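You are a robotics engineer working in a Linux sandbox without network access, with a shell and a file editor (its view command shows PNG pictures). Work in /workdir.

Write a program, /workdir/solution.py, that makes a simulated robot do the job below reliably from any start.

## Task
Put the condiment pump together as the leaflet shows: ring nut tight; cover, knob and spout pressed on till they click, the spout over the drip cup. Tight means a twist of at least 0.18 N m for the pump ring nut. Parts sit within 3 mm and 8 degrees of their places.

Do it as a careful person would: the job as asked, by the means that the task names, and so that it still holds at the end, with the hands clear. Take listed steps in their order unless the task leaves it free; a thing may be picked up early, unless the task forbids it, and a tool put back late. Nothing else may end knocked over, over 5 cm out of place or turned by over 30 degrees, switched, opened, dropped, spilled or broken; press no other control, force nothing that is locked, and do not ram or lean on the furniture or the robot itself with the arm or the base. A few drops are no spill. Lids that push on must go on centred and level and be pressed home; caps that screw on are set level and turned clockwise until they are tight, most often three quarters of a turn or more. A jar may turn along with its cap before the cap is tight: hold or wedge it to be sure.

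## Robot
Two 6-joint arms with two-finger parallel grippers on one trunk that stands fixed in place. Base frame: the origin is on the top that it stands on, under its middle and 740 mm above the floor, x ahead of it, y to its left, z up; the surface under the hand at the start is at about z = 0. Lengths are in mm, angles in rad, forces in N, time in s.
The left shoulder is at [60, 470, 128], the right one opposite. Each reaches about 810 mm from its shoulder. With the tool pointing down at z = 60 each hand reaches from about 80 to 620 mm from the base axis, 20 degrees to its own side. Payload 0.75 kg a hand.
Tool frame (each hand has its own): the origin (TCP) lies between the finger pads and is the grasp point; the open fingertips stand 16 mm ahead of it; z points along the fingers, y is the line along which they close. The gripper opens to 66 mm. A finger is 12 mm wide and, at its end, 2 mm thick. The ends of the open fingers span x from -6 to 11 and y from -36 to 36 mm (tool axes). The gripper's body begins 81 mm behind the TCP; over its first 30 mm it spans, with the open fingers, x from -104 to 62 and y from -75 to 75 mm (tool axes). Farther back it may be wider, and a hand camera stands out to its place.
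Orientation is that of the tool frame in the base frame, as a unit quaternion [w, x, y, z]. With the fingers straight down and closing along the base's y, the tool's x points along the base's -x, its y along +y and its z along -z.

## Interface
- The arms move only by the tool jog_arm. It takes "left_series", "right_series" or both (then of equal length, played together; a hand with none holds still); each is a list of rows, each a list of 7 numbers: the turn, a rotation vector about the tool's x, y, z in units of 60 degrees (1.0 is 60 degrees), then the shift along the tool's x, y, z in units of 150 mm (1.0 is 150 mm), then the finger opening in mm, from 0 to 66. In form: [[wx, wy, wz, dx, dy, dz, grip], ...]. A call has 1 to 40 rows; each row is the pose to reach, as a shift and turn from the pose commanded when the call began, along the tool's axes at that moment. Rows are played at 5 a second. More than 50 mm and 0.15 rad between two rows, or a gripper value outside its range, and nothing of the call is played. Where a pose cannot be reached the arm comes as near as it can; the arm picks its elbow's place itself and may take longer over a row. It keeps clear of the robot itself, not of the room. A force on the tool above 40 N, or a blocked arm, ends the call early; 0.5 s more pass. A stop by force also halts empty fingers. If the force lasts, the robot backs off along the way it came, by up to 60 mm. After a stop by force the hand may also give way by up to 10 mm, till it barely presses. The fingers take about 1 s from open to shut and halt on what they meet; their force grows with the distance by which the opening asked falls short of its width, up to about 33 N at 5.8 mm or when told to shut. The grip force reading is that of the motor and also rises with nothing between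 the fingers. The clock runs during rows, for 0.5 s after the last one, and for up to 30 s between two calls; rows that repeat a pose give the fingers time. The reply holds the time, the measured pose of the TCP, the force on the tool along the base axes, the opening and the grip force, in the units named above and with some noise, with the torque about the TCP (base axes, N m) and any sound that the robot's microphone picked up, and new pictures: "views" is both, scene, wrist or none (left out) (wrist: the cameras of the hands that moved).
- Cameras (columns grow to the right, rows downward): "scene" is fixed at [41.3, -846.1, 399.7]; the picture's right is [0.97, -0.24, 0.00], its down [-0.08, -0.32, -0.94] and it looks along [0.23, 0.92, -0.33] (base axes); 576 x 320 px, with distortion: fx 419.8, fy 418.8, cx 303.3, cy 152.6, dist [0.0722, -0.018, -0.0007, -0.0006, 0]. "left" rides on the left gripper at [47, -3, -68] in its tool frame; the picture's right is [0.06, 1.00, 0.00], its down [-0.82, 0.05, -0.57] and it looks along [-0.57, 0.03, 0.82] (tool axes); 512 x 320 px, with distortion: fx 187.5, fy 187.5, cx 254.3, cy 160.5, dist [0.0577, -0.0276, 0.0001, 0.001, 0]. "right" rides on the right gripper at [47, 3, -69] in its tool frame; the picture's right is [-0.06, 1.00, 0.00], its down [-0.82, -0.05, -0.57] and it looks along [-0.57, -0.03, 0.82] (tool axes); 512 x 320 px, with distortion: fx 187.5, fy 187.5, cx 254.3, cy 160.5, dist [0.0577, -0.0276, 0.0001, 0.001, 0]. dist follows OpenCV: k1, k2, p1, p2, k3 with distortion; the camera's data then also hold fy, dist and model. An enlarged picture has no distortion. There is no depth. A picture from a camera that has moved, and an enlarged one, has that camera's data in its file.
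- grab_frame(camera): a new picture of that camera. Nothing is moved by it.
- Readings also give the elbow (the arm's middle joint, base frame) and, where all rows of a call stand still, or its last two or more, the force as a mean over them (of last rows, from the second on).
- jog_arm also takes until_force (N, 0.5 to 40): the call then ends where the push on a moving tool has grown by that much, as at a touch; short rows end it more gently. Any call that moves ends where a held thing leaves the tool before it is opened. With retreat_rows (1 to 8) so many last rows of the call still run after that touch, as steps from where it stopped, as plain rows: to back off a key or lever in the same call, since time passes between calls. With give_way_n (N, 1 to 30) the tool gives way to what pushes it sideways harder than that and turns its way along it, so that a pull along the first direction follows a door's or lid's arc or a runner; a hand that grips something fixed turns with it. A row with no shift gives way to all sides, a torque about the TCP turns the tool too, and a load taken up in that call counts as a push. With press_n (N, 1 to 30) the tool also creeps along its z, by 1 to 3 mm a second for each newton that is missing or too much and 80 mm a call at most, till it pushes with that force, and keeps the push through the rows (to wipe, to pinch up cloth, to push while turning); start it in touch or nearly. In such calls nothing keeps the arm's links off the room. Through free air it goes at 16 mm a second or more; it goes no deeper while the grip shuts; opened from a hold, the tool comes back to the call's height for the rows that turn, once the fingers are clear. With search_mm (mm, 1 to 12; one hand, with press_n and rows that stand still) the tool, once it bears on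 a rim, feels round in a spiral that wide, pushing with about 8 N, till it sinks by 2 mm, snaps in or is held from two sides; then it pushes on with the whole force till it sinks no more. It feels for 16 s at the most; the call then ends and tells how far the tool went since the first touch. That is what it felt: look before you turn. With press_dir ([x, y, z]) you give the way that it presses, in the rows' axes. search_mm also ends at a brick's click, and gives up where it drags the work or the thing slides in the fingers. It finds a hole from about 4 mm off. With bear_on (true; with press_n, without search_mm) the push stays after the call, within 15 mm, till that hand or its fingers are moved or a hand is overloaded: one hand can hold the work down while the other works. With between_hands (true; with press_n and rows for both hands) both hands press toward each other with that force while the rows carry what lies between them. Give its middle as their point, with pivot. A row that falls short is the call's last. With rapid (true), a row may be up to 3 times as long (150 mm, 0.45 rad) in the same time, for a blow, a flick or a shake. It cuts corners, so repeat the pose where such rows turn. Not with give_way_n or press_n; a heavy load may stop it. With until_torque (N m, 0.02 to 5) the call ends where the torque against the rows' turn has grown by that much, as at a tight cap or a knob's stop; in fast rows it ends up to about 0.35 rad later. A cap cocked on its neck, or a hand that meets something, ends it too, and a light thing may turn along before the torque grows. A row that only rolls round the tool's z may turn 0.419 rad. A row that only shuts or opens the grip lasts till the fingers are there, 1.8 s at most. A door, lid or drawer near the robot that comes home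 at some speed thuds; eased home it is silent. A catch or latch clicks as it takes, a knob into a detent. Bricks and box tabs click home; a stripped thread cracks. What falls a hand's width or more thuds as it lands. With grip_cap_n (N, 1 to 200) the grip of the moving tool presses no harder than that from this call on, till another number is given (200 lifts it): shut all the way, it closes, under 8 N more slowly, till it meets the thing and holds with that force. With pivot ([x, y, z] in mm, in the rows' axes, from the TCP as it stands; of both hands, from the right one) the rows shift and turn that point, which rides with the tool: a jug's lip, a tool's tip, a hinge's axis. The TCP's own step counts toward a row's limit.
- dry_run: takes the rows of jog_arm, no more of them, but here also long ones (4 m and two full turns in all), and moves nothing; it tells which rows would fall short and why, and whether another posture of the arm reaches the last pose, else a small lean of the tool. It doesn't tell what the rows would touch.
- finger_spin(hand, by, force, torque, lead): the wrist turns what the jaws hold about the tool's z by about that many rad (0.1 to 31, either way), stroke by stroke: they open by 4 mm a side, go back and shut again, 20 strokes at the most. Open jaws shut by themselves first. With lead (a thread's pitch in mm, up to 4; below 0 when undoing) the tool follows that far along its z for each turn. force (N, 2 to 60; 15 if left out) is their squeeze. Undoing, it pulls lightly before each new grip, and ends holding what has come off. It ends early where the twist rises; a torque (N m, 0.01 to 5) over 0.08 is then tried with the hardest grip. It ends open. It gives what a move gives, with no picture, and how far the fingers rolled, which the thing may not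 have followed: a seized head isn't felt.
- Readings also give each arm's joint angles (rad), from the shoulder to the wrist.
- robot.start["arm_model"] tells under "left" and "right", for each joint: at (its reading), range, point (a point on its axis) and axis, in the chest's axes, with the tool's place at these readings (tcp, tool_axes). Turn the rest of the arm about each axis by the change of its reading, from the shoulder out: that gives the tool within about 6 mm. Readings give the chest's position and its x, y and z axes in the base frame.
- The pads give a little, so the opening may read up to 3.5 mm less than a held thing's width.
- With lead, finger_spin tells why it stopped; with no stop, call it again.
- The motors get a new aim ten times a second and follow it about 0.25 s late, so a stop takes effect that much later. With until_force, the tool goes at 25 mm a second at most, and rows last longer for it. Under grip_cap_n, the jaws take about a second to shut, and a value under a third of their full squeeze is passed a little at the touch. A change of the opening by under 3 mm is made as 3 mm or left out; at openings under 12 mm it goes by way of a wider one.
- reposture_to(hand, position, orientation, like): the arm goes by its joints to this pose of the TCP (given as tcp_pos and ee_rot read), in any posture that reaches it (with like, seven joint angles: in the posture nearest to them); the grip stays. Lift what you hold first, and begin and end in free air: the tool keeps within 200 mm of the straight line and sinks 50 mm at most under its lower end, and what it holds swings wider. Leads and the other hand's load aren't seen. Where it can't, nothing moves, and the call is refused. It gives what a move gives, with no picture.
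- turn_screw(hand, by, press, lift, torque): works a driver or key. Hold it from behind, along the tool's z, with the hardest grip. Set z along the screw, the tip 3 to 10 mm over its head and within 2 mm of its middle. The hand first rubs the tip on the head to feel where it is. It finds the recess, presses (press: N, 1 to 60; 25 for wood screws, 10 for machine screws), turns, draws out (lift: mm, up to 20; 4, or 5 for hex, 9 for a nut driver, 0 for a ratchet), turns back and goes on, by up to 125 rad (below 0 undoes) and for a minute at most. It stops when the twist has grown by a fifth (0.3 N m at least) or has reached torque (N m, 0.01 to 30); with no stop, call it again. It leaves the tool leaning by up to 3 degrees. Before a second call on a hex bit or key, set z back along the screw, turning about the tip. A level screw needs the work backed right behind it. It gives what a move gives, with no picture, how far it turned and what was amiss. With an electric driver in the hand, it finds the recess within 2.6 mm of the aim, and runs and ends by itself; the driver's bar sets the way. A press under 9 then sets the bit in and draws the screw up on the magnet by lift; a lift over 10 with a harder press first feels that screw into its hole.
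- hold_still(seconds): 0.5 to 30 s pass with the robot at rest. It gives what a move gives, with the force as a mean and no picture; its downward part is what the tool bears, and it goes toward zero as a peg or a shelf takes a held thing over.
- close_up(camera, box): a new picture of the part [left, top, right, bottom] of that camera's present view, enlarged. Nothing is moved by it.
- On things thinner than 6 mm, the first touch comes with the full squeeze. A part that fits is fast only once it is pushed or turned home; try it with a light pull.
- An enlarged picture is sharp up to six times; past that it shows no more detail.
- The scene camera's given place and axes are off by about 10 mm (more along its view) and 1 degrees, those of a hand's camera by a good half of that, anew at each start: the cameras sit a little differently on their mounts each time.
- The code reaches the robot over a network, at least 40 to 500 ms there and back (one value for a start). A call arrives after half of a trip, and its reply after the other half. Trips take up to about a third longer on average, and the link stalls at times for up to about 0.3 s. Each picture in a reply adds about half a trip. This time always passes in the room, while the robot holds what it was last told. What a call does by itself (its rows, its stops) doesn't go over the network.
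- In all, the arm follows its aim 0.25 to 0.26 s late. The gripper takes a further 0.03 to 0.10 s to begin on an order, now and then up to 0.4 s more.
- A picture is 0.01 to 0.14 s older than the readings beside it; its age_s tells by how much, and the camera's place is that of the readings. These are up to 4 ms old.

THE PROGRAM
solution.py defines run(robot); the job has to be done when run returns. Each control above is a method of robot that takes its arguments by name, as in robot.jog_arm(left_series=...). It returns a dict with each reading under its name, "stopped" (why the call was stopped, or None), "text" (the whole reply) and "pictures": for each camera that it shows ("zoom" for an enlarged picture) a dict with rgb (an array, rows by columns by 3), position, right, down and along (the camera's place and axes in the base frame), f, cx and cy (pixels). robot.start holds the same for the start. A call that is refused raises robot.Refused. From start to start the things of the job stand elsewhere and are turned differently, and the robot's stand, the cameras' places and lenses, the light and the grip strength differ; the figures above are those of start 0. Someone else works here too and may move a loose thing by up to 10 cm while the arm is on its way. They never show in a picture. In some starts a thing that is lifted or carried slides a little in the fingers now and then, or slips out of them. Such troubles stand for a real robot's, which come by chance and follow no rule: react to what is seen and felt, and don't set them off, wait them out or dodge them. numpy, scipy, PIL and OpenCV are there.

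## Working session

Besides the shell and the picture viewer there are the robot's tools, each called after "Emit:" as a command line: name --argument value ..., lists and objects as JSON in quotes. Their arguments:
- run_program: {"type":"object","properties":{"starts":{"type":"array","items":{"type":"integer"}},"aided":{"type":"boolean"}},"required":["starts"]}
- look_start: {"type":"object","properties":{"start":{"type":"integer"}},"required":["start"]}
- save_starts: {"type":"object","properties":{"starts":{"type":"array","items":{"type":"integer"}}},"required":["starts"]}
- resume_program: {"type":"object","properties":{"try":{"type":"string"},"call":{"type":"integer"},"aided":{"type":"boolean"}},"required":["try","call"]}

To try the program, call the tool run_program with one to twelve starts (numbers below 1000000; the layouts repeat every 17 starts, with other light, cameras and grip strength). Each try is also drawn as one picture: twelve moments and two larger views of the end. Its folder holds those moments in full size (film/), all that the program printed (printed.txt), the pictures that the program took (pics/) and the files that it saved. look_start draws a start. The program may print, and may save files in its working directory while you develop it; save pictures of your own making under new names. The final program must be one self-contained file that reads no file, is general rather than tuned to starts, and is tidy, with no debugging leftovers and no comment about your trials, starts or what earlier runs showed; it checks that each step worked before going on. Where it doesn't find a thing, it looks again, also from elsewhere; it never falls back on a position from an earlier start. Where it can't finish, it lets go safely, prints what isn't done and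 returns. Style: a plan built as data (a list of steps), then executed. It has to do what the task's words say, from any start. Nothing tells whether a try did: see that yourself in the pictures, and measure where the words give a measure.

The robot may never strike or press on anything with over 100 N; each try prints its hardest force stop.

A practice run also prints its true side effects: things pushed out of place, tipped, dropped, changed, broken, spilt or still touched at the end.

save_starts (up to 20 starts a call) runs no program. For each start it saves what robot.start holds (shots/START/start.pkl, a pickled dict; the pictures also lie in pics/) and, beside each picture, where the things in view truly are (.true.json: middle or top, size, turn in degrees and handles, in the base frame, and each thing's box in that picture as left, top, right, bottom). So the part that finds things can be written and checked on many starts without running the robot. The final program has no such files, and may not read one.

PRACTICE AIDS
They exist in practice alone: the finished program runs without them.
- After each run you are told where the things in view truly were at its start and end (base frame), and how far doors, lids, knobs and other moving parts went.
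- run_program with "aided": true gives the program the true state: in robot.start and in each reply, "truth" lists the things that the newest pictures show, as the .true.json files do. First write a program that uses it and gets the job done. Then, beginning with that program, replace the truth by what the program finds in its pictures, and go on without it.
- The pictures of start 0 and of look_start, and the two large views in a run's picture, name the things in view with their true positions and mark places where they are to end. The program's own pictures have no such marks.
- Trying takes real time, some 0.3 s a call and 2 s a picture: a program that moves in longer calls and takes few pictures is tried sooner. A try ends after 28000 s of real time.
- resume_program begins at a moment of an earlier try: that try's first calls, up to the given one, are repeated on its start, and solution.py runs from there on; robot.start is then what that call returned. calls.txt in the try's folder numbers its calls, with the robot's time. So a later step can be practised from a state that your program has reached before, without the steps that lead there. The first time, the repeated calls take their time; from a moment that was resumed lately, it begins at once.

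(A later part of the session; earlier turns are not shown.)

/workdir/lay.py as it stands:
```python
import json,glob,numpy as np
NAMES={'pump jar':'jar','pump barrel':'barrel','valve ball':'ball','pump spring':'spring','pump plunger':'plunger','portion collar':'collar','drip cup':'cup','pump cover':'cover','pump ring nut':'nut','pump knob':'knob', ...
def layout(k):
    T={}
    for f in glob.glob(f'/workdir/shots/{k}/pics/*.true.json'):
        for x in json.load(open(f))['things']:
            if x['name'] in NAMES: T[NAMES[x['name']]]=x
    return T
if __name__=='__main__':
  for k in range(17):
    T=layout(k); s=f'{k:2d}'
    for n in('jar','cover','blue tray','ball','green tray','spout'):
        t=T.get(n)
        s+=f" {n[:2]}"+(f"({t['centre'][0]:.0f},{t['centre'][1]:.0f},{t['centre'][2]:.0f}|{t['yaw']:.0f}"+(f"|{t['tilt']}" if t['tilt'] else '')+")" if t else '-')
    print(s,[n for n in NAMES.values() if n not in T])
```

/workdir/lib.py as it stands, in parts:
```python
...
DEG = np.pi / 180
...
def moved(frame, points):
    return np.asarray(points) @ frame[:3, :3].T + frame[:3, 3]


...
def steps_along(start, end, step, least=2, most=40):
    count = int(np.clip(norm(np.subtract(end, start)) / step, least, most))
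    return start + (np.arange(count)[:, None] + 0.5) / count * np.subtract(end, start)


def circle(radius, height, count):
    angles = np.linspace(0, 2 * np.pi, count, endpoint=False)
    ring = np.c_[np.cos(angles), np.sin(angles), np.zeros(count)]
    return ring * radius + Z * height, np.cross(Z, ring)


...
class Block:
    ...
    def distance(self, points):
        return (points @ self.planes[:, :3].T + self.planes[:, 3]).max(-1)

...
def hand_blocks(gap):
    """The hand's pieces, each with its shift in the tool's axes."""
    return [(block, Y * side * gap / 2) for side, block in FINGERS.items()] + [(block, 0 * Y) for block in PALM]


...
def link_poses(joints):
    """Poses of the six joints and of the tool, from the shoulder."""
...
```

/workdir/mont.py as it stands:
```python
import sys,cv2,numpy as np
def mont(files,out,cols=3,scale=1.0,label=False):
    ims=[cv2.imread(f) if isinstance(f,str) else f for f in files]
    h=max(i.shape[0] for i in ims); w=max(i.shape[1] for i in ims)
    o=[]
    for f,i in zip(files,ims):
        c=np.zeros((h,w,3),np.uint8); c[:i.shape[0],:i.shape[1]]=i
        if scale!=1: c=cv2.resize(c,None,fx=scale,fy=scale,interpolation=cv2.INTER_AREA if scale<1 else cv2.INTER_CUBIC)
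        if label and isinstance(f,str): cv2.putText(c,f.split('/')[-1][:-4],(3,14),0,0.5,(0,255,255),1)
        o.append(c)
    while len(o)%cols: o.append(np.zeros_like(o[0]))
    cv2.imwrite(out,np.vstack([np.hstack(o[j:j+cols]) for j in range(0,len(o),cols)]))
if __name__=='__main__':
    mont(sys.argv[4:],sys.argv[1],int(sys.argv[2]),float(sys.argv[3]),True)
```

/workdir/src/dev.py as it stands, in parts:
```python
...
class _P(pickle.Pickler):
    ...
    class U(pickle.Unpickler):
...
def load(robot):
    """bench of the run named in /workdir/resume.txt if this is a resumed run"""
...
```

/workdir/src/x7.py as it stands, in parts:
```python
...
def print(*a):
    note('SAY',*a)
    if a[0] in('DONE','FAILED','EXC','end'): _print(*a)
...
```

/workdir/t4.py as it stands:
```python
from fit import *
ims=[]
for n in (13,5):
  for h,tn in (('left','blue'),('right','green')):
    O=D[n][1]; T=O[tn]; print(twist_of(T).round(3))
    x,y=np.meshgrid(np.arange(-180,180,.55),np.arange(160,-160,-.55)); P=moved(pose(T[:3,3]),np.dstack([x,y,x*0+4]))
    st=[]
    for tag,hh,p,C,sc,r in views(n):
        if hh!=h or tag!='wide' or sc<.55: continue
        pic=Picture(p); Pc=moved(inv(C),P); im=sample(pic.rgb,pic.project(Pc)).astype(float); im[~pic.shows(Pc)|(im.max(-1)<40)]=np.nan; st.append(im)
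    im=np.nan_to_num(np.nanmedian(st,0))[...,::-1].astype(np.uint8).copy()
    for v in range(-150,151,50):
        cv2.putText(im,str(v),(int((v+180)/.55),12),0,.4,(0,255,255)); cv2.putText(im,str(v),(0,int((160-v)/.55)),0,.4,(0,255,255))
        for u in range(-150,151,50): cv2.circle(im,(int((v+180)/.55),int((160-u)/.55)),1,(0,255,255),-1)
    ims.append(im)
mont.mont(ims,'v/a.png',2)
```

```bash
cd /workdir && cat > t3.py <<'E'
from on import *
from scipy.optimize import least_squares, differential_evolution
D=pickle.load(open('probe3.pkl','rb'))
Q=[(d[5][d[6]]+d[5][d[6]-1])/2 for d in D]
L=[link_poses(q) for q in Q]
def blocks_pts(gap,step=12):
    P=[];I=[]
    for k,(block,shift) in enumerate(hand_blocks(gap)):
        p=np.vstack([steps_along(a,b,step,1) for i,a in enumerate(block.corners) for b in block.corners[:i+1]])
        p=p[block.distance(p)>-0.5]+shift; P.append(p); I+=[k]*len(p)
    return np.vstack(P),np.array(I)
PT={g:blocks_pts(g) for g in(22,66)}
W=np.array([moved(l[-1],PT[d[0]][0]) for l,d in zip(L,D)]); I=PT[22][1]
R=np.hypot(W[...,0],W[...,1]); H=W[...,2]+128
E=np.array([l[2][:3,3] for l in L])
t=np.clip(np.einsum('npk,nk->np',W,E)/(E**2).sum(1)[:,None],0,1); A=norm(W-t[...,None]*E[:,None],axis=-1)
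def cyl(r,h): 
    a,b=R-r,H-h
    return np.hypot(np.maximum(a,0),np.maximum(b,0))+np.minimum(np.maximum(a,b),0)
def f(p): return np.stack([cyl(p[0],p[1])-p[2],cyl(p[3],p[4])-p[2],A-p[5]])
def res(p): return f(p).min((0,2))
best=None
for p0 in([95,80,5,60,150,45],[85,70,15,50,140,50],[100,88,1,68,160,40]):
    r=least_squares(res,p0,loss='soft_l1',f_scale=2,diff_step=0.01); print(r.x.round(1),np.percentile(r.fun,[2,10,25,50,75,90,98]).round(1))
    if best is None or r.cost<best.cost: best=r
F=f(best.x); 
who=[np.unravel_index(F[:,n].argmin(),F[:,n].shape) for n in range(len(D))]
from collections import defaultdict
G=defaultdict(list)
for n,(a,pi) in enumerate(who): G[int(a),int(I[pi]),tuple((PT[22][0][pi]/20).round().astype(int).tolist())].append(best.fun[n])
for k,v in sorted(G.items()):
    if len(v)>7: print(k,len(v),np.percentile(v,[10,50,90]).round(1))
E
python t3.py
```

```text
[ 283.2  259.6 -174.2  162.9  120.4 -151.1] [-15.1  -8.9  -3.8   0.1   2.9   5.4   9.3]
[195.5 171.3 -86.3 -67.3 128.7 -70.5] [-14.8  -8.8  -3.8   0.1   2.9   5.3   9.1]
[143.6 119.9 -34.6  44.9 110.7 -70.7] [-15.   -8.9  -3.7   0.1   3.    5.4   9.3]
(0, 0, (-2, 2, -2)) 40 [-7.5 -1.2  1.7]
(0, 0, (-1, 2, -2)) 32 [-4.3  1.3  5.4]
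(0, 0, (0, 1, 1)) 59 [-12.2  -3.    3.6]
(0, 0, (1, 2, -2)) 60 [-0.6  4.7  9.6]
(0, 1, (-2, -2, -2)) 43 [-6.1 -0.3  3.6]
(0, 1, (-1, -2, -2)) 22 [-3.   2.3  3.9]
(0, 1, (0, -2, -2)) 8 [-0.5  2.1  3. ]
(0, 1, (0, -1, 1)) 47 [-16.3  -6.3   1. ]
(0, 1, (1, -2, -2)) 62 [-2.   2.5  7.2]
(0, 1, (1, -1, -2)) 10 [-0.4  2.5  4.7]
(0, 2, (-2, -4, -4)) 17 [-10.9  -3.7   0.3]
(0, 2, (-2, 4, -4)) 23 [-11.   -6.4   1.1]
(0, 2, (-1, -4, -4)) 33 [-1.2  2.2  4.6]
(0, 2, (-1, 4, -4)) 20 [-1.9  2.3  3.8]
(0, 2, (0, -4, -4)) 24 [-2.3  0.5  3.4]
(0, 2, (0, 4, -4)) 18 [-2.1  0.9  2.6]
(0, 2, (1, -4, -4)) 72 [-5.3  0.   3.3]
(0, 2, (1, 4, -4)) 57 [-3.8  0.9  4.1]
(0, 3, (2, -1, -4)) 10 [1.1 4.4 6.4]
(0, 3, (3, -1, -4)) 28 [-6.7 -2.9  1.4]
(0, 3, (3, 0, -4)) 13 [-7.5 -3.3  0.3]
(0, 3, (3, 1, -4)) 30 [-11.3  -2.1   3.6]
(0, 4, (-5, -1, -4)) 8 [-13.3 -10.5  -3.5]
```

```bash
cd /workdir && sed -n '1,15p' t3.py > t4.py && cat >> t4.py <<'E'
im=np.full((800,1500,3),255,np.uint8); cols=[(255,0,0),(255,0,0),(0,160,0),(0,0,255),(200,0,200),(0,0,0)]
az=np.array([d[1] for d in D])/DEG
for j,(lo,hi) in enumerate([(-72,-45),(-45,-15),(-15,30)]):
  for n in np.where((az>=lo)&(az<hi))[0]:
    for k in range(6):
        m=(I==k)&(R[n]<124)&(H[n]<199)
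        for r,h in zip(R[n][m],H[n][m]): cv2.circle(im,(int(j*500+r*4),int(780-h*4)),1,cols[k],-1)
  for v in range(0,125,20): cv2.putText(im,str(v),(j*500+v*4,798),0,.4,(0,0,0))
for v in range(0,200,20): cv2.putText(im,str(v),(0,780-v*4),0,.4,(0,0,0))
cv2.imwrite('v/a.png',im)
E
rm -f v/a.png; python t4.py
```

```text
(no output)
```

View /workdir/v/a.png

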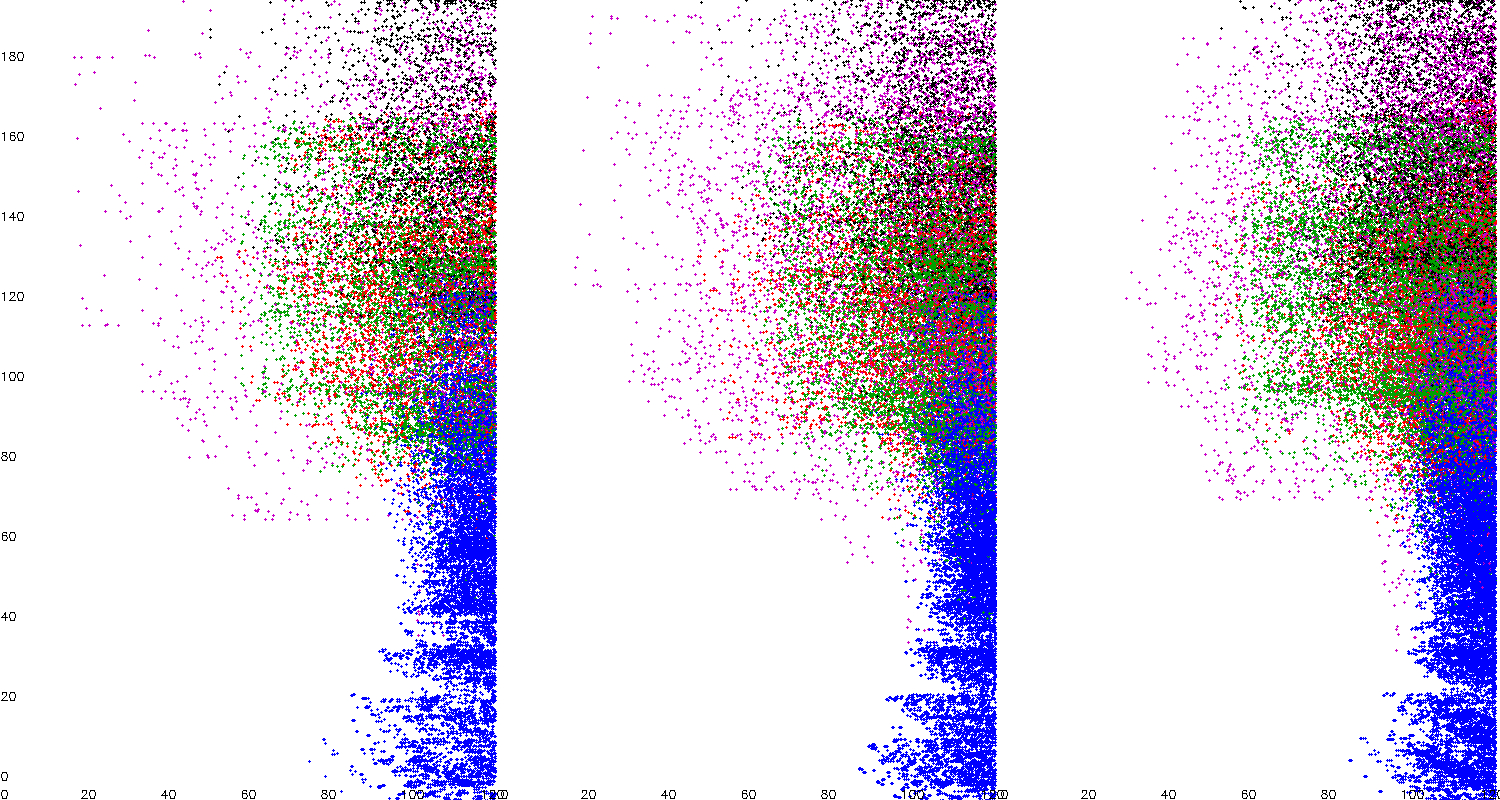

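```bash
cd /workdir && cat > t5.py <<'E'
from on import *
from scipy.optimize import least_squares
D=pickle.load(open('probe3.pkl','rb'))
Q=[(d[5][d[6]]+d[5][d[6]-1])/2 for d in D]; T=np.array([link_poses(q)[-1] for q in Q]); G=np.array([d[0] for d in D])/2; AZ=np.array([d[1] for d in D])
E=np.array([link_poses(q)[2][:3,3] for q in Q])
F0=[(3,2,8,8),(2,6,-10,12),(0,12,-35,20),(-5,12,-55,22)]
M0=[(-10,55,-98,28),(-10,20,-98,28)]
S0=[(50,0,-92,25),(30,0,-100,25),(-85,0,-105,30),(-50,0,-105,30)]
def dist(p,usegap=1):
    f=p[8:8+4*len(F0)].reshape(-1,4); m=p[8+4*len(F0):8+4*len(F0)+4*len(M0)].reshape(-1,4); s=p[8+4*len(F0)+4*len(M0):].reshape(-1,4)
    S=np.vstack([f,f*(1,-1,1,1),m,m*(1,-1,1,1),s]); sg=np.r_[np.ones(len(f)),-np.ones(len(f)),np.zeros(2*len(m)+len(s))]
    C=S[None,:,:3]+(sg[None]*G[:,None]*p[7])[...,None]*Y
    W=np.einsum('nij,nkj->nki',T[:,:3,:3],C)+T[:,None,:3,3]
    R=np.hypot(W[...,0]-p[5],W[...,1]); H=W[...,2]+128
    a,b=R-p[0],np.maximum(H-p[1],p[2]-H)
    d1=np.hypot(np.maximum(a,0),np.maximum(b,0))+np.minimum(np.maximum(a,b),0)-p[3]
    t=np.clip(np.einsum('npk,nk->np',W,E)/(E**2).sum(1)[:,None],0,1); d2=norm(W-t[...,None]*E[:,None],axis=-1)-p[4]
    return np.c_[d1-S[:,3],d2-S[:,3]]
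p0=np.r_[70,45,35,30,45,0,0,1,np.ravel(F0),np.ravel(M0),np.ravel(S0)]
p=p0
for soft in (4,2,.7):
    r=least_squares(lambda p: np.r_[-soft*np.log(np.exp(-np.clip(dist(p),-50,200)/soft).sum(1)),(p-p0)*0.03],p,loss='soft_l1',f_scale=2,max_nfev=60); p=r.x
    e=dist(p).min(1); print(np.percentile(e,[2,10,25,50,75,90,98]).round(1))
print(p[:8].round(1)); print(p[8:].reshape(-1,4).round(0)); print(np.bincount(dist(p).argmin(1)))
for a0 in range(-72,30,6):
    m=(AZ/DEG>=a0)&(AZ/DEG<a0+6); print(a0,np.percentile(e[m],[10,50,90]).round(1),end=' ')
E
python t5.py
```

```text
[-0.6  0.2  1.1  1.9  3.4  4.3  5.4]
[-0.4 -0.1  0.3  0.4  1.2  1.7  2.3]
[-0.3 -0.1  0.1  0.1  0.3  0.5  0.7]
[157.5  33.3  27.5 -19.7  38.4   5.1  -0.    1.2]
[[   4.   -2.    9.   15.]
 [   0.   56.   -0.   27.]
 [  18.   23.  -12.   17.]
 [   1.   52.  -12.   16.]
 [   3.   77.  -21.   17.]
 [  -4.   91.  -21.   17.]
 [  40.  -15.  -21.   17.]
 [  28.   -2.  -26.   18.]
 [-118.   -9.  -40.   19.]
 [ -51.  -10.  -26.   18.]]
[  0 217  28   0   0 201  21   0  77  60  72  99  23  15   8   5]
-72 [-0.1  0.2  0.4] -66 [0.  0.1 0.5] -60 [-0.1  0.1  0.6] -54 [-0.   0.1  0.5] -48 [-0.1  0.1  0.5] -42 [-0.1  0.1  0.6] -36 [0.  0.2 0.5] -30 [-0.   0.1  0.5] -24 [0.  0.2 0.6] -18 [-0.1  0.2  0.5] -12 [-0.2  0.1  0.4] -6 [0.  0.1 0.5] 0 [0.  0.2 0.5] 6 [-0.1  0.1  0.5] 12 [-0.1  0.1  0.5] 18 [-0.   0.1  0.5] 24 [0.  0.1 0.4] 
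```

```bash
cd /workdir && cat > t5.py <<'E'
from on import *
from scipy.optimize import least_squares
D=pickle.load(open('probe3.pkl','rb'))
T0=np.array([link_poses((d[5][d[6]]+d[5][d[6]-1])/2)[-1] for d in D]); G=np.array([d[0] for d in D])/2; AZ=np.array([d[1] for d in D])
OFF=np.array([24,16,10,5,0,-5,-10,-16,-24.]); U=np.c_[np.cos(AZ),np.sin(AZ),0*AZ]
E=np.array([link_poses(d[5][d[6]])[2][:3,3] for d in D])
def boundary(dist):
    d=dist.min(-1)  # n,off
    neg=d<0; k=np.where(neg.any(1),neg.argmax(1),len(OFF)-1).clip(1); n=np.arange(len(d))
    a,b=d[n,k-1],d[n,k]
    return np.clip(OFF[k-1]+(OFF[k]-OFF[k-1])*a/np.maximum(a-b,0.5),-45,45)
def field(C,rad,p):
    W=np.einsum('nij,nkj->nki',T0[:,:3,:3],C)+T0[:,None,:3,3]
    W=W[:,None]+OFF[None,:,None,None]*U[:,None,None,:]
    R=np.hypot(W[...,0]-p[5],W[...,1]); H=W[...,2]+128
    a,b=R-p[0],np.maximum(H-p[1],p[2]-H)
    d1=np.hypot(np.maximum(a,0),np.maximum(b,0))+np.minimum(np.maximum(a,b),0)-p[3]
    t=np.clip(np.einsum('nopk,nk->nop',W,E)/(E**2).sum(1)[:,None,None],0,1); d2=norm(W-t[...,None]*E[:,None,None],axis=-1)-p[4]
    return np.concatenate([d1-rad,d2-rad],-1)
F0=[(3,2,8,8),(2,6,-10,12),(0,12,-35,20),(-5,12,-55,22)]
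M0=[(-10,55,-98,28),(5,65,-90,15)]
S0=[(50,0,-92,25),(30,0,-100,25),(-85,0,-105,30),(-50,0,-105,30)]
def dist(p):
    f=p[8:8+4*len(F0)].reshape(-1,4); m=p[8+4*len(F0):8+4*len(F0)+4*len(M0)].reshape(-1,4); s=p[8+4*len(F0)+4*len(M0):].reshape(-1,4)
    S=np.vstack([f,f*(1,-1,1,1),m,m*(1,-1,1,1),s]); sg=np.r_[np.ones(len(f)),-np.ones(len(f)),np.zeros(2*len(m)+len(s))]
    return field(S[None,:,:3]+(sg[None]*G[:,None]*p[7])[...,None]*Y,S[:,3],p)
if __name__=='__main__':
  p0=np.r_[75,50,35,30,45,0,0,1,np.ravel(F0),np.ravel(M0),np.ravel(S0)]
  r=least_squares(lambda p: np.r_[boundary(dist(p)),(p-p0)*0.05],p0,loss='soft_l1',f_scale=2,max_nfev=60); p=r.x
  e=boundary(dist(p)); print(np.percentile(e,[2,10,25,50,75,90,98]).round(1))
  print(p[:8].round(1)); print(p[8:].reshape(-1,4).round(0)); print(np.bincount(dist(p)[:,4].argmin(1)))
  for a0 in range(-72,30,6):
    m=(AZ/DEG>=a0)&(AZ/DEG<a0+6); print(a0,np.percentile(e[m],[10,50,90]).round(0),end=' ')
E
time python t5.py
```

```text
[-10.9  -6.1  -3.3   0.    3.9   7.3  10.8]
[99.8 73.4 33.3  5.9 46.2  7.7  0.  -2. ]
[[   8.   13.    8.    2.]
 [   2.   12.  -14.    3.]
 [  -1.   34.  -51.   32.]
 [  -8.   20.  -58.   18.]
 [  -9.   58.  -84.   21.]
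 [   5.   60.  -79.   17.]
 [  44.   -5.  -87.   21.]
 [  30.   -0. -100.   25.]
 [ -80.    0. -113.   21.]
 [ -45.    4. -100.   33.]]
[ 12   5 210   0  23   0 213   6  58  69  62  91  56   0   0  21]
-72 [-4.  2.  7.] -66 [-5.  2.  7.] -60 [-5.  2.  9.] -54 [-7. -2.  6.] -48 [-7. -0.  6.] -42 [-5. -1.  6.] -36 [-5. -1.  6.] -30 [-6. -2.  5.] -24 [-4.  1.  7.] -18 [-4.  1.  6.] -12 [-3.  2.  8.] -6 [-5.  2.  7.] 0 [-3.  3.  8.] 6 [-6.  0.  8.] 12 [-5. -0.  7.] 18 [-9. -4.  7.] 24 [-12.  -5.   0.] 
real	0m21.314s
user	0m16.734s
sys	0m4.557s
```

```bash
cd /workdir
sed -n '/^\[887\] RECOVERED/,/^\[935\]/p' runs/036_start9/log.txt | grep -v "match" | sed 's/  */ /g' | cut -c1-150 | head -40;  sed -n '/^\[887\] RECOVERED/,/^\[935\]/p' runs/036_start9/log.txt | grep "match" | awk '{print $1,$3,$7}' | sort -k3 -n -r | head -8
```

```text
[887] RECOVERED [None, None] est-truth [37.29 23.38 19.65] truth [233.0, -430.0, 13.0] tilt 100 yaw -179.0 est tilt 0.0 yaw -75.0 age 0
[890] travel r [ 224. -392. 157.] q [ 0.58 -2.05 2.2 -0.14 1.3 0.94] err [-11. 8. -1. -3. -4. -12.]
[893] travel r [ 239. -445. 159.] q [-0.05 -2.05 2.2 0.16 1.32 -0.97] err [-1. 3. -4. 5. 3. -6.]
[896] travel r [ 180. -434. 187.] q [ 0.27 -2.36 2.23 0.01 1.48 -0.01] err [ 12. -0. 2. -10. -3. 14.]
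[898] EXAMINE spout 0.58 False est-truth [0.29 4.38 0.3 ] truth [233.0, -430.0, 13.0] tilt 100 yaw -179.0 est tilt 90.0 yaw -6.0 age 0
[900] travel r [ 190. -388. 187.] q [ 0.54 -2.25 2.2 0.01 1.4 -0. ] err [-4. -4. 2. 1. -2. -0.]
[902] EXAMINE spout 0.54 False est-truth [-2.71 2.38 0.3 ] truth [233.0, -430.0, 13.0] tilt 100 yaw -179.0 est tilt 90.0 yaw -6.0 age 0
[904] travel r [ 175. -472. 187.] q [-0.1 -2.4 2.24 0.03 1.51 -0.05] err [-11. 1. 1. 14. 3. -14.]
[906] EXAMINE spout 0.59 False est-truth [-2.71 3.38 0.3 ] truth [233.0, -430.0, 13.0] tilt 100 yaw -179.0 est tilt 90.0 yaw -6.0 age 0
[907] travel r [ 238. -429. 189.] q [ 0.21 -2.13 2.14 0. 1.33 0. ] err [ 8. -4. -3. -11. 2. 10.]
[909] EXAMINE spout 0.41 False est-truth [-0.95 1.38 0.3 ] truth [233.0, -430.0, 13.0] tilt 100 yaw -179.0 est tilt 90.0 yaw -6.0 age 0
[911] travel r [ 115. -445. 186.] q [ 0.22 -2.63 2.28 0.05 1.7 -0.17] err [-44. 7. 3. 13. -4. -43.]
[913] EXAMINE spout 0.35 False est-truth [-6.09 16.63 0.3 ] truth [233.0, -430.0, 13.0] tilt 100 yaw -179.0 est tilt 90.0 yaw -42.0 age 0
[915] travel r [ 207. -404. 130.] q [ 0.52 -2.06 2.29 -0.09 1.29 1.27] err [ 14. 2. -4. -11. -2. 15.]
[916] EXAMINE spout 0.58 False est-truth [0.29 3.38 0.3 ] truth [233.0, -430.0, 13.0] tilt 100 yaw -179.0 est tilt 90.0 yaw -6.0 age 0
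[918] travel r [ 204. -447. 130.] q [ 0.05 -2.15 2.33 0.07 1.3 -0.63] err [-2. 0. -3. 7. 6. -2.]
[919] EXAMINE spout 0.58 False est-truth [0.29 3.38 0.3 ] truth [233.0, -430.0, 13.0] tilt 100 yaw -179.0 est tilt 90.0 yaw -6.0 age 0
[921] travel r [ 203. -411. 129.] q [ 0.46 -2.1 2.31 -0.07 1.29 0.95] err [ 6. -4. 1. -7. 0. 8.]
[922] EXAMINE spout 0.55 False est-truth [3.29 4.38 0.3 ] truth [233.0, -430.0, 13.0] tilt 100 yaw -179.0 est tilt 90.0 yaw 6.0 age 0
[924] travel r [ 214. -452. 128.] q [-0.01 -2.09 2.31 0.09 1.29 -0.96] err [-4. 4. 1. 6. -3. -6.]
[925] EXAMINE spout 0.44 False est-truth [0.29 4.38 0.3 ] truth [233.0, -430.0, 13.0] tilt 100 yaw -179.0 est tilt 90.0 yaw -6.0 age 0
[927] travel r [ 201. -413. 129.] q [ 0.46 -2.11 2.32 -0.07 1.3 0.95] err [ 2. -2. 1. -5. -0. -0.]
[928] EXAMINE spout 0.60 False est-truth [0.29 2.38 0.3 ] truth [233.0, -430.0, 13.0] tilt 100 yaw -179.0 est tilt 90.0 yaw 6.0 age 0
[930] travel r [ 204. -448. 129.] q [ 0.05 -2.15 2.34 0.07 1.3 -0.62] err [-1. -2. 1. 4. -2. 3.]
[931] EXAMINE spout 0.54 False est-truth [-5.71 5.38 0.3 ] truth [233.0, -430.0, 13.0] tilt 100 yaw -179.0 est tilt 90.0 yaw 6.0 age 0
[933] travel r [ 202. -415. 129.] q [ 0.45 -2.11 2.32 -0.07 1.3 0.94] err [ 1. -3. 1. -5. 3. 1.]
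[934] EXAMINE spout 0.50 False est-truth [8.05 4.38 0.3 ] truth [233.0, -430.0, 13.0] tilt 100 yaw -179.0 est tilt 90.0 yaw 6.0 age 0
[936] travel r [ 206. -448. 129.] q [ 0.04 -2.14 2.33 0.07 1.29 -0.63] err [-1. 2. -0. 4. -2. -5.]
[937] EXAMINE spout 0.55 False est-truth [-0.95 4.38 0.3 ] truth [233.0, -430.0, 13.0] tilt 100 yaw -179.0 est tilt 90.0 yaw 6.0 age 0
[939] travel r [ 201. -395. 129.] q [ 0.58 -2.06 2.29 -0.08 1.29 1.26] err [-2. 1. -1. -6. 1. -0.]
[940] EXAMINE spout 0.58 False est-truth [-3.09 4.63 0.3 ] truth [233.0, -430.0, 13.0] tilt 100 yaw -179.0 est tilt 90.0 yaw -6.0 age 0
[942] travel r [ 209. -439. 129.] q [ 0.07 -2.1 2.31 0.09 1.3 -0.95] err [10. 3. -1. 6. 1. 10.]
[943] EXAMINE spout 0.46 False est-truth [-0.09 4.63 0.3 ] truth [233.0, -430.0, 13.0] tilt 100 yaw -179.0 est tilt 90.0 yaw -6.0 age 0
[945] travel r [ 336. -304. 191.] q [ 0.53 -1.64 1.79 0.01 1.19 0. ] err [-4. -4. -8. -6. 11. -4.]
[947] EXAMINE spout 0.21 False est-truth [254.08 230.99 -3.7 ] truth [233.0, -430.0, 13.0] tilt 100 yaw -179.0 est tilt 90.0 yaw -42.0 age 0
[948] travel r [ 322. -448. 185.] q [ 0.05 -1.83 1.97 0.02 1.21 -0.01] err [-3. 2. 5. 10. -7. -7.]
[950] EXAMINE spout 0.43 False est-truth [130.33 -52.01 13.46] truth [233.0, -430.0, 13.0] tilt 100 yaw -179.0 est tilt 7.0 yaw 270.0 age 0
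[952] travel r [ 173. -454. 185.] q [ 0.09 -2.41 2.25 0.01 1.51 -0.02] err [10. 2. 6. -5. -7. 8.]
[954] EXAMINE spout 0.58 False est-truth [-0.92 4.99 0.3 ] truth [233.0, -430.0, 13.0] tilt 100 yaw -179.0 est tilt 90.0 yaw -6.0 age 0
[956] travel r [ 202. -324. 188.] q [ 0.79 -2.06 2.1 0. 1.3 0. ] err [-8. -6. -0. -8. 4. -5.]
[1065] 1820 0.81
[974] 1229 0.77
[974] 1230 0.74
[1065] 1819 0.74
[1062] 1793 0.74
[1062] 1786 0.73
[1094] 2091 0.72
[1062] 1785 0.72
```

```bash
cd /workdir && sed -n '/^\[642\] STEP knob/,/^\[664\]/p' runs/036_start9/log.txt | sed 's/  */ /g' | cut -c1-150; sed -n '/^\[77[0-9]\]/p' runs/036_start9/log.txt | sed 's/  */ /g' | cut -c1-150
```

```text
[642] STEP knob
[645] travel r [ 144. -351. 122.] q [ 1.07 -2.22 2.4 -0.08 1.24 0.6 ] err [ 0. -3. 9. 3. -5. -6.]
[646] match 521 r knob q 0.76 n 183 tw [ 0.33 0.22 0.54 0.05 -0.04 0. ] chi 0.90 t 0.09
[648] travel r [ 166. -367. 124.] q [ 0.61 -2.21 2.39 0.12 1.23 -0.6 ] err [-8. 2. -3. 7. -3. -6.]
[649] match 522 r knob q 0.72 n 183 tw [-0.19 0.57 0.34 0.05 0.08 0. ] chi 1.01 t 0.06
[650] grip r 49.80 -> 49.40 0.10
[652] travel r [ 203. -317. 71.] q [ 0.71 -1.36 2.01 0.11 1.43 0.17] err [ 6. -6. 4. -3. 7. 3.]
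[653] match 523 r knob q 0.07 n 157 tw [-0.26 -0.84 -0.48 -0.01 0.04 -0. ] chi 1.40 t 0.07
[654] line r to [ 195.1 -322. 49.7] err [ 1.46 0.87 -0.02] rot [ 0.13 -0.06 0.01] F [ 3. 2.9 -1.8] gap 49.40 Tz 0.10
[655] match 524 r knob q 0.07 n 110 tw [ 0.31 -0.54 0.16 -0. 0.01 0.01] chi 0.98 t 0.06
[656] line r to [ 195.1 -322. 49.7] err [ 0.37 0.36 -0.02] rot [ 0.1 -0.06 0.11] F [ 1.9 2.1 -1.5] gap 49.40 Tz 0.11
[657] match 525 r knob q 0.07 n 110 tw [-0.01 0.13 0.18 0. -0. 0. ] chi 0.33 t 0.06
[658] line r to [ 185.6 -327.5 30.6] err [0.12 0.17 0.86] rot [-0.08 -0.45 0.16] F [-0.4 -1.7 1.3] gap 49.30 Tz 0.02
[659] match 526 r knob q 0.09 n 110 tw [-0.1 -0.25 0.45 -0.01 0.01 0. ] chi 0.77 t 0.07
[660] grip r 0.00 -> 0.00 21.80
[660] SAY knob: the fingers closed to 0 mm on the knob
[660] WHERE seize < pick_up < fetch < bring < press_on < carry_out
[661] push r [0. 0. 0.] tcp [ 185.83 -327.21 31.45] F [ 0.74 0.54 -0.23] T [-0.23 0.14 0.06] lag [ 2. 3. 13. 4. -7. 0.]
[662] grip r 49.80 -> 49.40 0.00
[663] line r to [ 192.1 -323.6 44.6] err [-0.46 -0.44 -0.67] rot [ 0.2 -0.1 -0.14] F [ 1.1 1.6 -1. ] gap 49.40 Tz -0.01
[664] line r to [ 204.4 -316.6 70.1] err [ 0.33 0.18 -0.36] rot [ 0.18 -0.09 0. ] F [3.2 2.9 0.2] gap 49.40 Tz 0.00
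[770] match 618 r jar q 0.50 n 210 tw [-0.04 0.11 0.04 -0.04 0.06 0.03] chi 0.71 t 0.04
[770] match 619 r cup q 0.37 n 170 tw [-0.01 0.08 -0.03 -0.02 0.07 0. ] chi 0.46 t 0.01
[770] REL cup,jar cup [ 0.05 -0.51 2.86 -0.13 -0.14 0.1 ] [18.0, 49.0] 1 age 0
[771] line r to [244.2 -23. 47.3] err [0.5 0.11 2.35] rot [ 0.27 -0.16 0.03] F [-1.1 -2.1 0.4] gap 38.70 Tz 0.03
[772] match 620 l jar q 0.26 n 308 tw [-0.17 0.09 -0.21 0.13 -0.13 0.24] chi 2.20 t 0.05
[772] match 621 l cup q 0.81 n 122 tw [ 0.03 0.09 -0.15 -0.01 0.01 0. ] chi 0.58 t 0.02
[773] match 622 r jar q 0.51 n 209 tw [-0.02 0.03 0.05 -0.04 0.06 -0. ] chi 0.54 t 0.04
[773] match 623 r cup q 0.37 n 172 tw [ 0.08 -0.02 -0.07 0. 0.04 -0. ] chi 0.37 t 0.01
[773] REL cup,jar cup [ 0.24 -0.59 2.73 -0.22 -0.23 0.02] [18.0, 49.0] 1 age 0
[774] push r [0. 0. 0.] tcp [244.55 -22.79 49.61] F [2.68 7.13 0.85] T [-0.27 0.09 -0.04] lag [ 3. -4. 21. 6. -11. 2.]
[775] grip r 51.00 -> 50.70 0.00
[776] line r to [243.6 -20.3 64.4] err [-0.76 -1.11 -2.09] rot [-0.1 0.24 0.01] F [1.9 7.9 0.2] gap 50.70 Tz -0.01
[777] line r to [240.7 -16.3 91.8] err [ 0.06 -0.11 -1.95] rot [ 0.02 0.18 -0.11] F [ 0.2 0.6 -1.9] gap 50.70 Tz 0.03
[778] match 624 l jar q 0.24 n 330 tw [ 0.24 0.1 0.36 -0.03 -0.18 0.25] chi 2.91 t 0.05
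[778] match 625 l cup q 0.95 n 144 tw [ 2.19 1.59 -4.7 0.27 -0.57 -0.03] chi 3.21 t 0.10
[779] match 626 r jar q 0.65 n 265 tw [ 0.07 -0.19 -0.1 0.06 0.11 -0.16] chi 1.60 t 0.03
[779] match 627 r cup q 0.73 n 167 tw [-0.59 -0.46 2.59 0.27 -0.16 -0.01] chi 7.25 t 0.01
[779] REL cup,jar cup [ 1.68 1.35 -3.82 0.49 -0.64 0. ] [12.0, 42.0] 0 age 0
[779] SAY cup: the cup is not on its seat
[779] WHERE confirm < set_in < carry_out
```

```bash
cd /workdir && sed -n '/^\[91[56]\]/p' runs/036_start9/log.txt | grep match | sed 's/  */ /g' | sort -k7 -n -r | head -3 | cut -c1-120; python - <<'E'
from lay import *
for k in (1,7,8,9,10): t=layout(k)['spout']; print(k,t['centre'],t['tilt'],t['yaw'])
E
rm -f v/a.png; n=$(sed -n '/^\[916\]/p' runs/036_start9/log.txt | grep match | sort -k7 -n -r | head -1 | awk '{print $3}'); python - <<E
import mont,glob
fs=[glob.glob(f'runs/036_start9/ov/{n:04d}_*')[0] for n in ($n,620,621,622,624,625)]
mont.mont(fs,'v/a.png',3)
E
```

```text
[916] match 839 r spout q 0.59 n 153 tw [-3.14 -2.18 3.33 -6.18 6.05 -0.73] chi 1.72 t 0.10
[916] match 826 r spout q 0.59 n 245 tw [-4.1 2.98 3.48 4.47 5.89 -1.96] chi 1.66 t 0.14
[916] match 831 r spout q 0.37 n 140 tw [-2.34 2.78 0.46 6.68 2.21 10.85] chi 2.00 t 0.09
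1 [399.0, -490.0, 15.0] 90 -99.0
7 [303.0, -388.0, 14.0] 90 -120.0
8 [391.0, -432.0, 15.0] 84 -150.0
9 [442.0, -473.0, 12.0] 80 156.0
10 [384.0, -455.0, 9.0] 100 54.0
```

View /workdir/v/a.png

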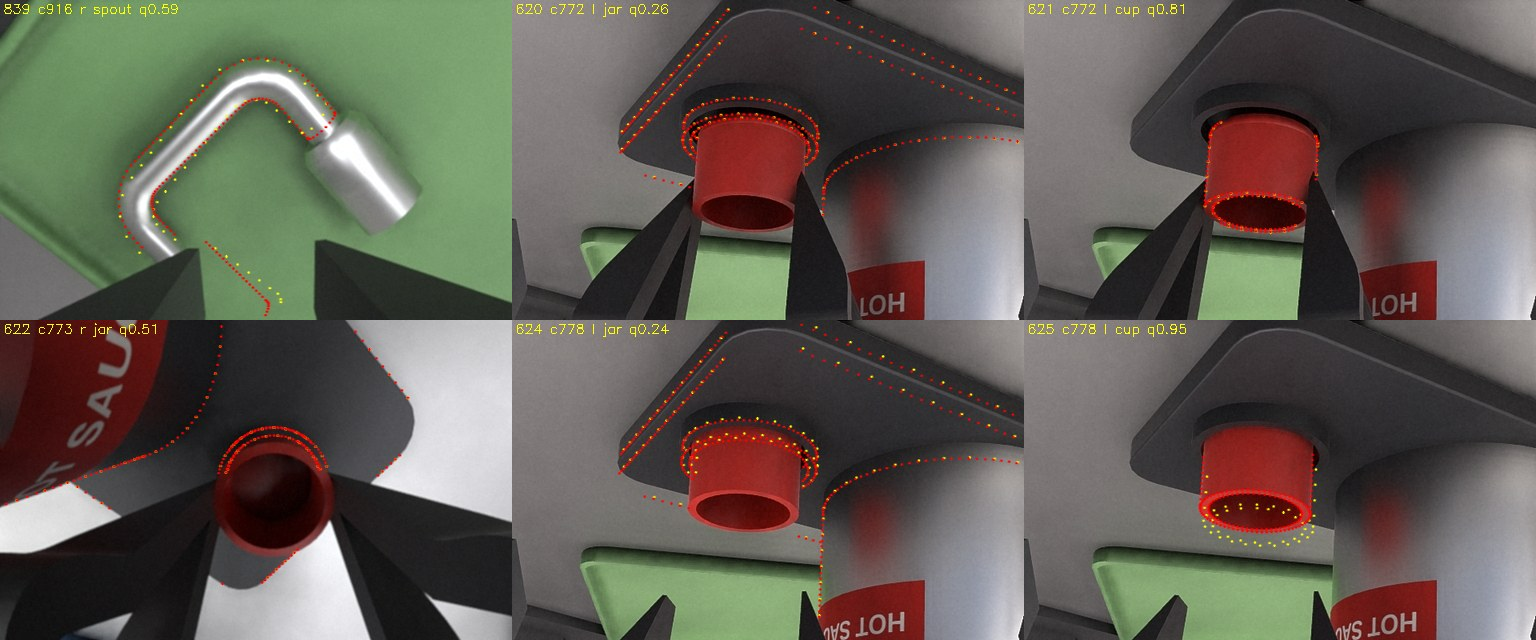

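```bash
cd /workdir && sed -n '/^\[748\] INHAND/,/^\[764\]/p' runs/036_start9/log.txt | sed 's/  */ /g' | cut -c1-130; grep " l jar" runs/036_start9/log.txt | awk '{printf "%s %s; ", $1,$7}' | cut -c1-1500
```

```text
[748] INHAND cup right tilt 9.71 merit 7.26 spot [ 1.61 -0.02 9.66] turn [-0.08 0.25 -0.18] gap 39.00
[749] grip l 66.00 -> 65.90 0.00
[751] travel l [233. 156. 130.] q [-0.83 -1.64 2.2 -1. 0.5 1.32] err [ 8. -1. 0. 5. -4. -8.]
[752] match 599 l jar q 0.73 n 415 tw [ 0.07 0.59 0.35 0.09 -0.11 0.19] chi 1.43 t 0.05
[756] travel r [246. -22. 63.] q [ 1.22 -0.78 1.06 -0.11 1.41 -0.7 ] err [-4. 1. 1. -7. -2. -1.]
[757] match 600 l jar q 0.18 n 363 tw [-0.38 -0.07 -0.1 0.1 -0.07 -0. ] chi 1.83 t 0.04
[757] match 601 l cup q 0.80 n 149 tw [ 3.09 -0.62 -3.42 0.05 -0.66 -0.03] chi 2.51 t 0.09
[758] match 602 r jar q 0.59 n 201 tw [-0.48 0.05 -0.11 -0. 0.22 0.02] chi 1.63 t 0.04
[758] match 603 r cup q 0.36 n 184 tw [0.06 0.08 0.12 0.02 0.01 0. ] chi 0.40 t 0.02
[758] REL cup,jar cup [ 0.98 -3.65 16.09 -0.26 -0.44 -0.09] [32.0, 62.0] 1 age 0
[759] line r to [243.9 -22.5 59.6] err [ 0.43 -0.45 -1.19] rot [-0.06 0.06 0.02] F [ 2.8 3.9 -0.4] gap 38.70 Tz -0.02
[760] match 604 l jar q 0.18 n 325 tw [-0.29 0.09 -0.1 0.1 -0.1 0.06] chi 1.52 t 0.04
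[760] match 605 l cup q 0.83 n 142 tw [ 0.33 -0.16 0.18 -0.05 -0.09 -0.01] chi 0.77 t 0.02
[761] match 606 r jar q 0.51 n 204 tw [-0.06 -0.34 0.02 0.01 0.22 0.21] chi 2.27 t 0.04
[761] match 607 r cup q 0.36 n 180 tw [-0.04 0.27 -0.17 -0.06 0.02 0.01] chi 1.20 t 0.02
[761] REL cup,jar cup [-0.34 -0.45 11.96 0.03 -0. -0.13] [27.0, 58.0] 1 age 0
[762] line r to [244. -22.8 46.5] err [ 0.44 -0.7 2.56] rot [0.18 0.12 0.12] F [2.6 7.3 6.9] gap 38.70 Tz -0.06
[763] match 608 l jar q 0.26 n 309 tw [-0.12 0.12 0.09 0.11 -0.25 0.33] chi 3.00 t 0.04
[763] match 609 l cup q 0.82 n 131 tw [ 0.16 0.2 0.27 0.07 -0.09 -0. ] chi 0.92 t 0.02
[764] match 610 r jar q 0.47 n 207 tw [-0.08 0.1 -0.15 -0.05 0.16 0.21] chi 2.09 t 0.04
[68] 0.62; [68] 0.63; [68] 0.61; [68] 0.57; [68] 0.63; [68] 0.57; [68] 0.78; [68] 0.78; [68] 0.60; [68] 0.61; [68] 0.78; [68] 0.61; [68] 0.56; [68] 0.78; [68] 0.48; [68] 0.63; [69] 0.61; [69] 0.61; [69] 0.60; [69] 0.55; [69] 0.79; [69] 0.62; [69] 0.57; [69] 0.79; [69] 0.79; [69] 0.60; [69] 0.55; [69] 0.60; [69] 0.79; [69] 0.55; [69] 0.61; [69] 0.60; [69] 0.79; [72] 0.81; [75] 0.83; [161] ; [164] ; [168] ; [178] 0.93; [351] 0.72; [396] 0.86; [427] 0.78; [619] 0.88; [700] 0.97; [752] 0.73; [757] 0.18; [760] 0.18; [763] 0.26; [766] 0.25; [769] 0.25; [772] 0.26; [778] 0.24; [824] 0.60; [827] 0.59; [831] 0.54; [837] 0.65; 
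```

```bash
cd /workdir && rm -f v/a.png; python - <<E
import mont,glob
fs=[glob.glob(f'runs/036_start9/ov/{n:04d}_*')[0] for n in (599,600,602)]
mont.mont(fs,'v/a.png',3)
E
sed -n '/^\[752\]/,/^\[757\]/p' runs/036_start9/log.txt | head -3 >/dev/null; sed -n '752,759p' runs/036_start9/calls.txt | cut -c1-200
```

```text
752 1503.4 s close_up
753 1509.1 s jog_arm
754 1514.1 s jog_arm
755 1519.2 s jog_arm
756 1520.2 s jog_arm
757 1520.3 s close_up
758 1520.7 s close_up
759 1522.5 s jog_arm
```

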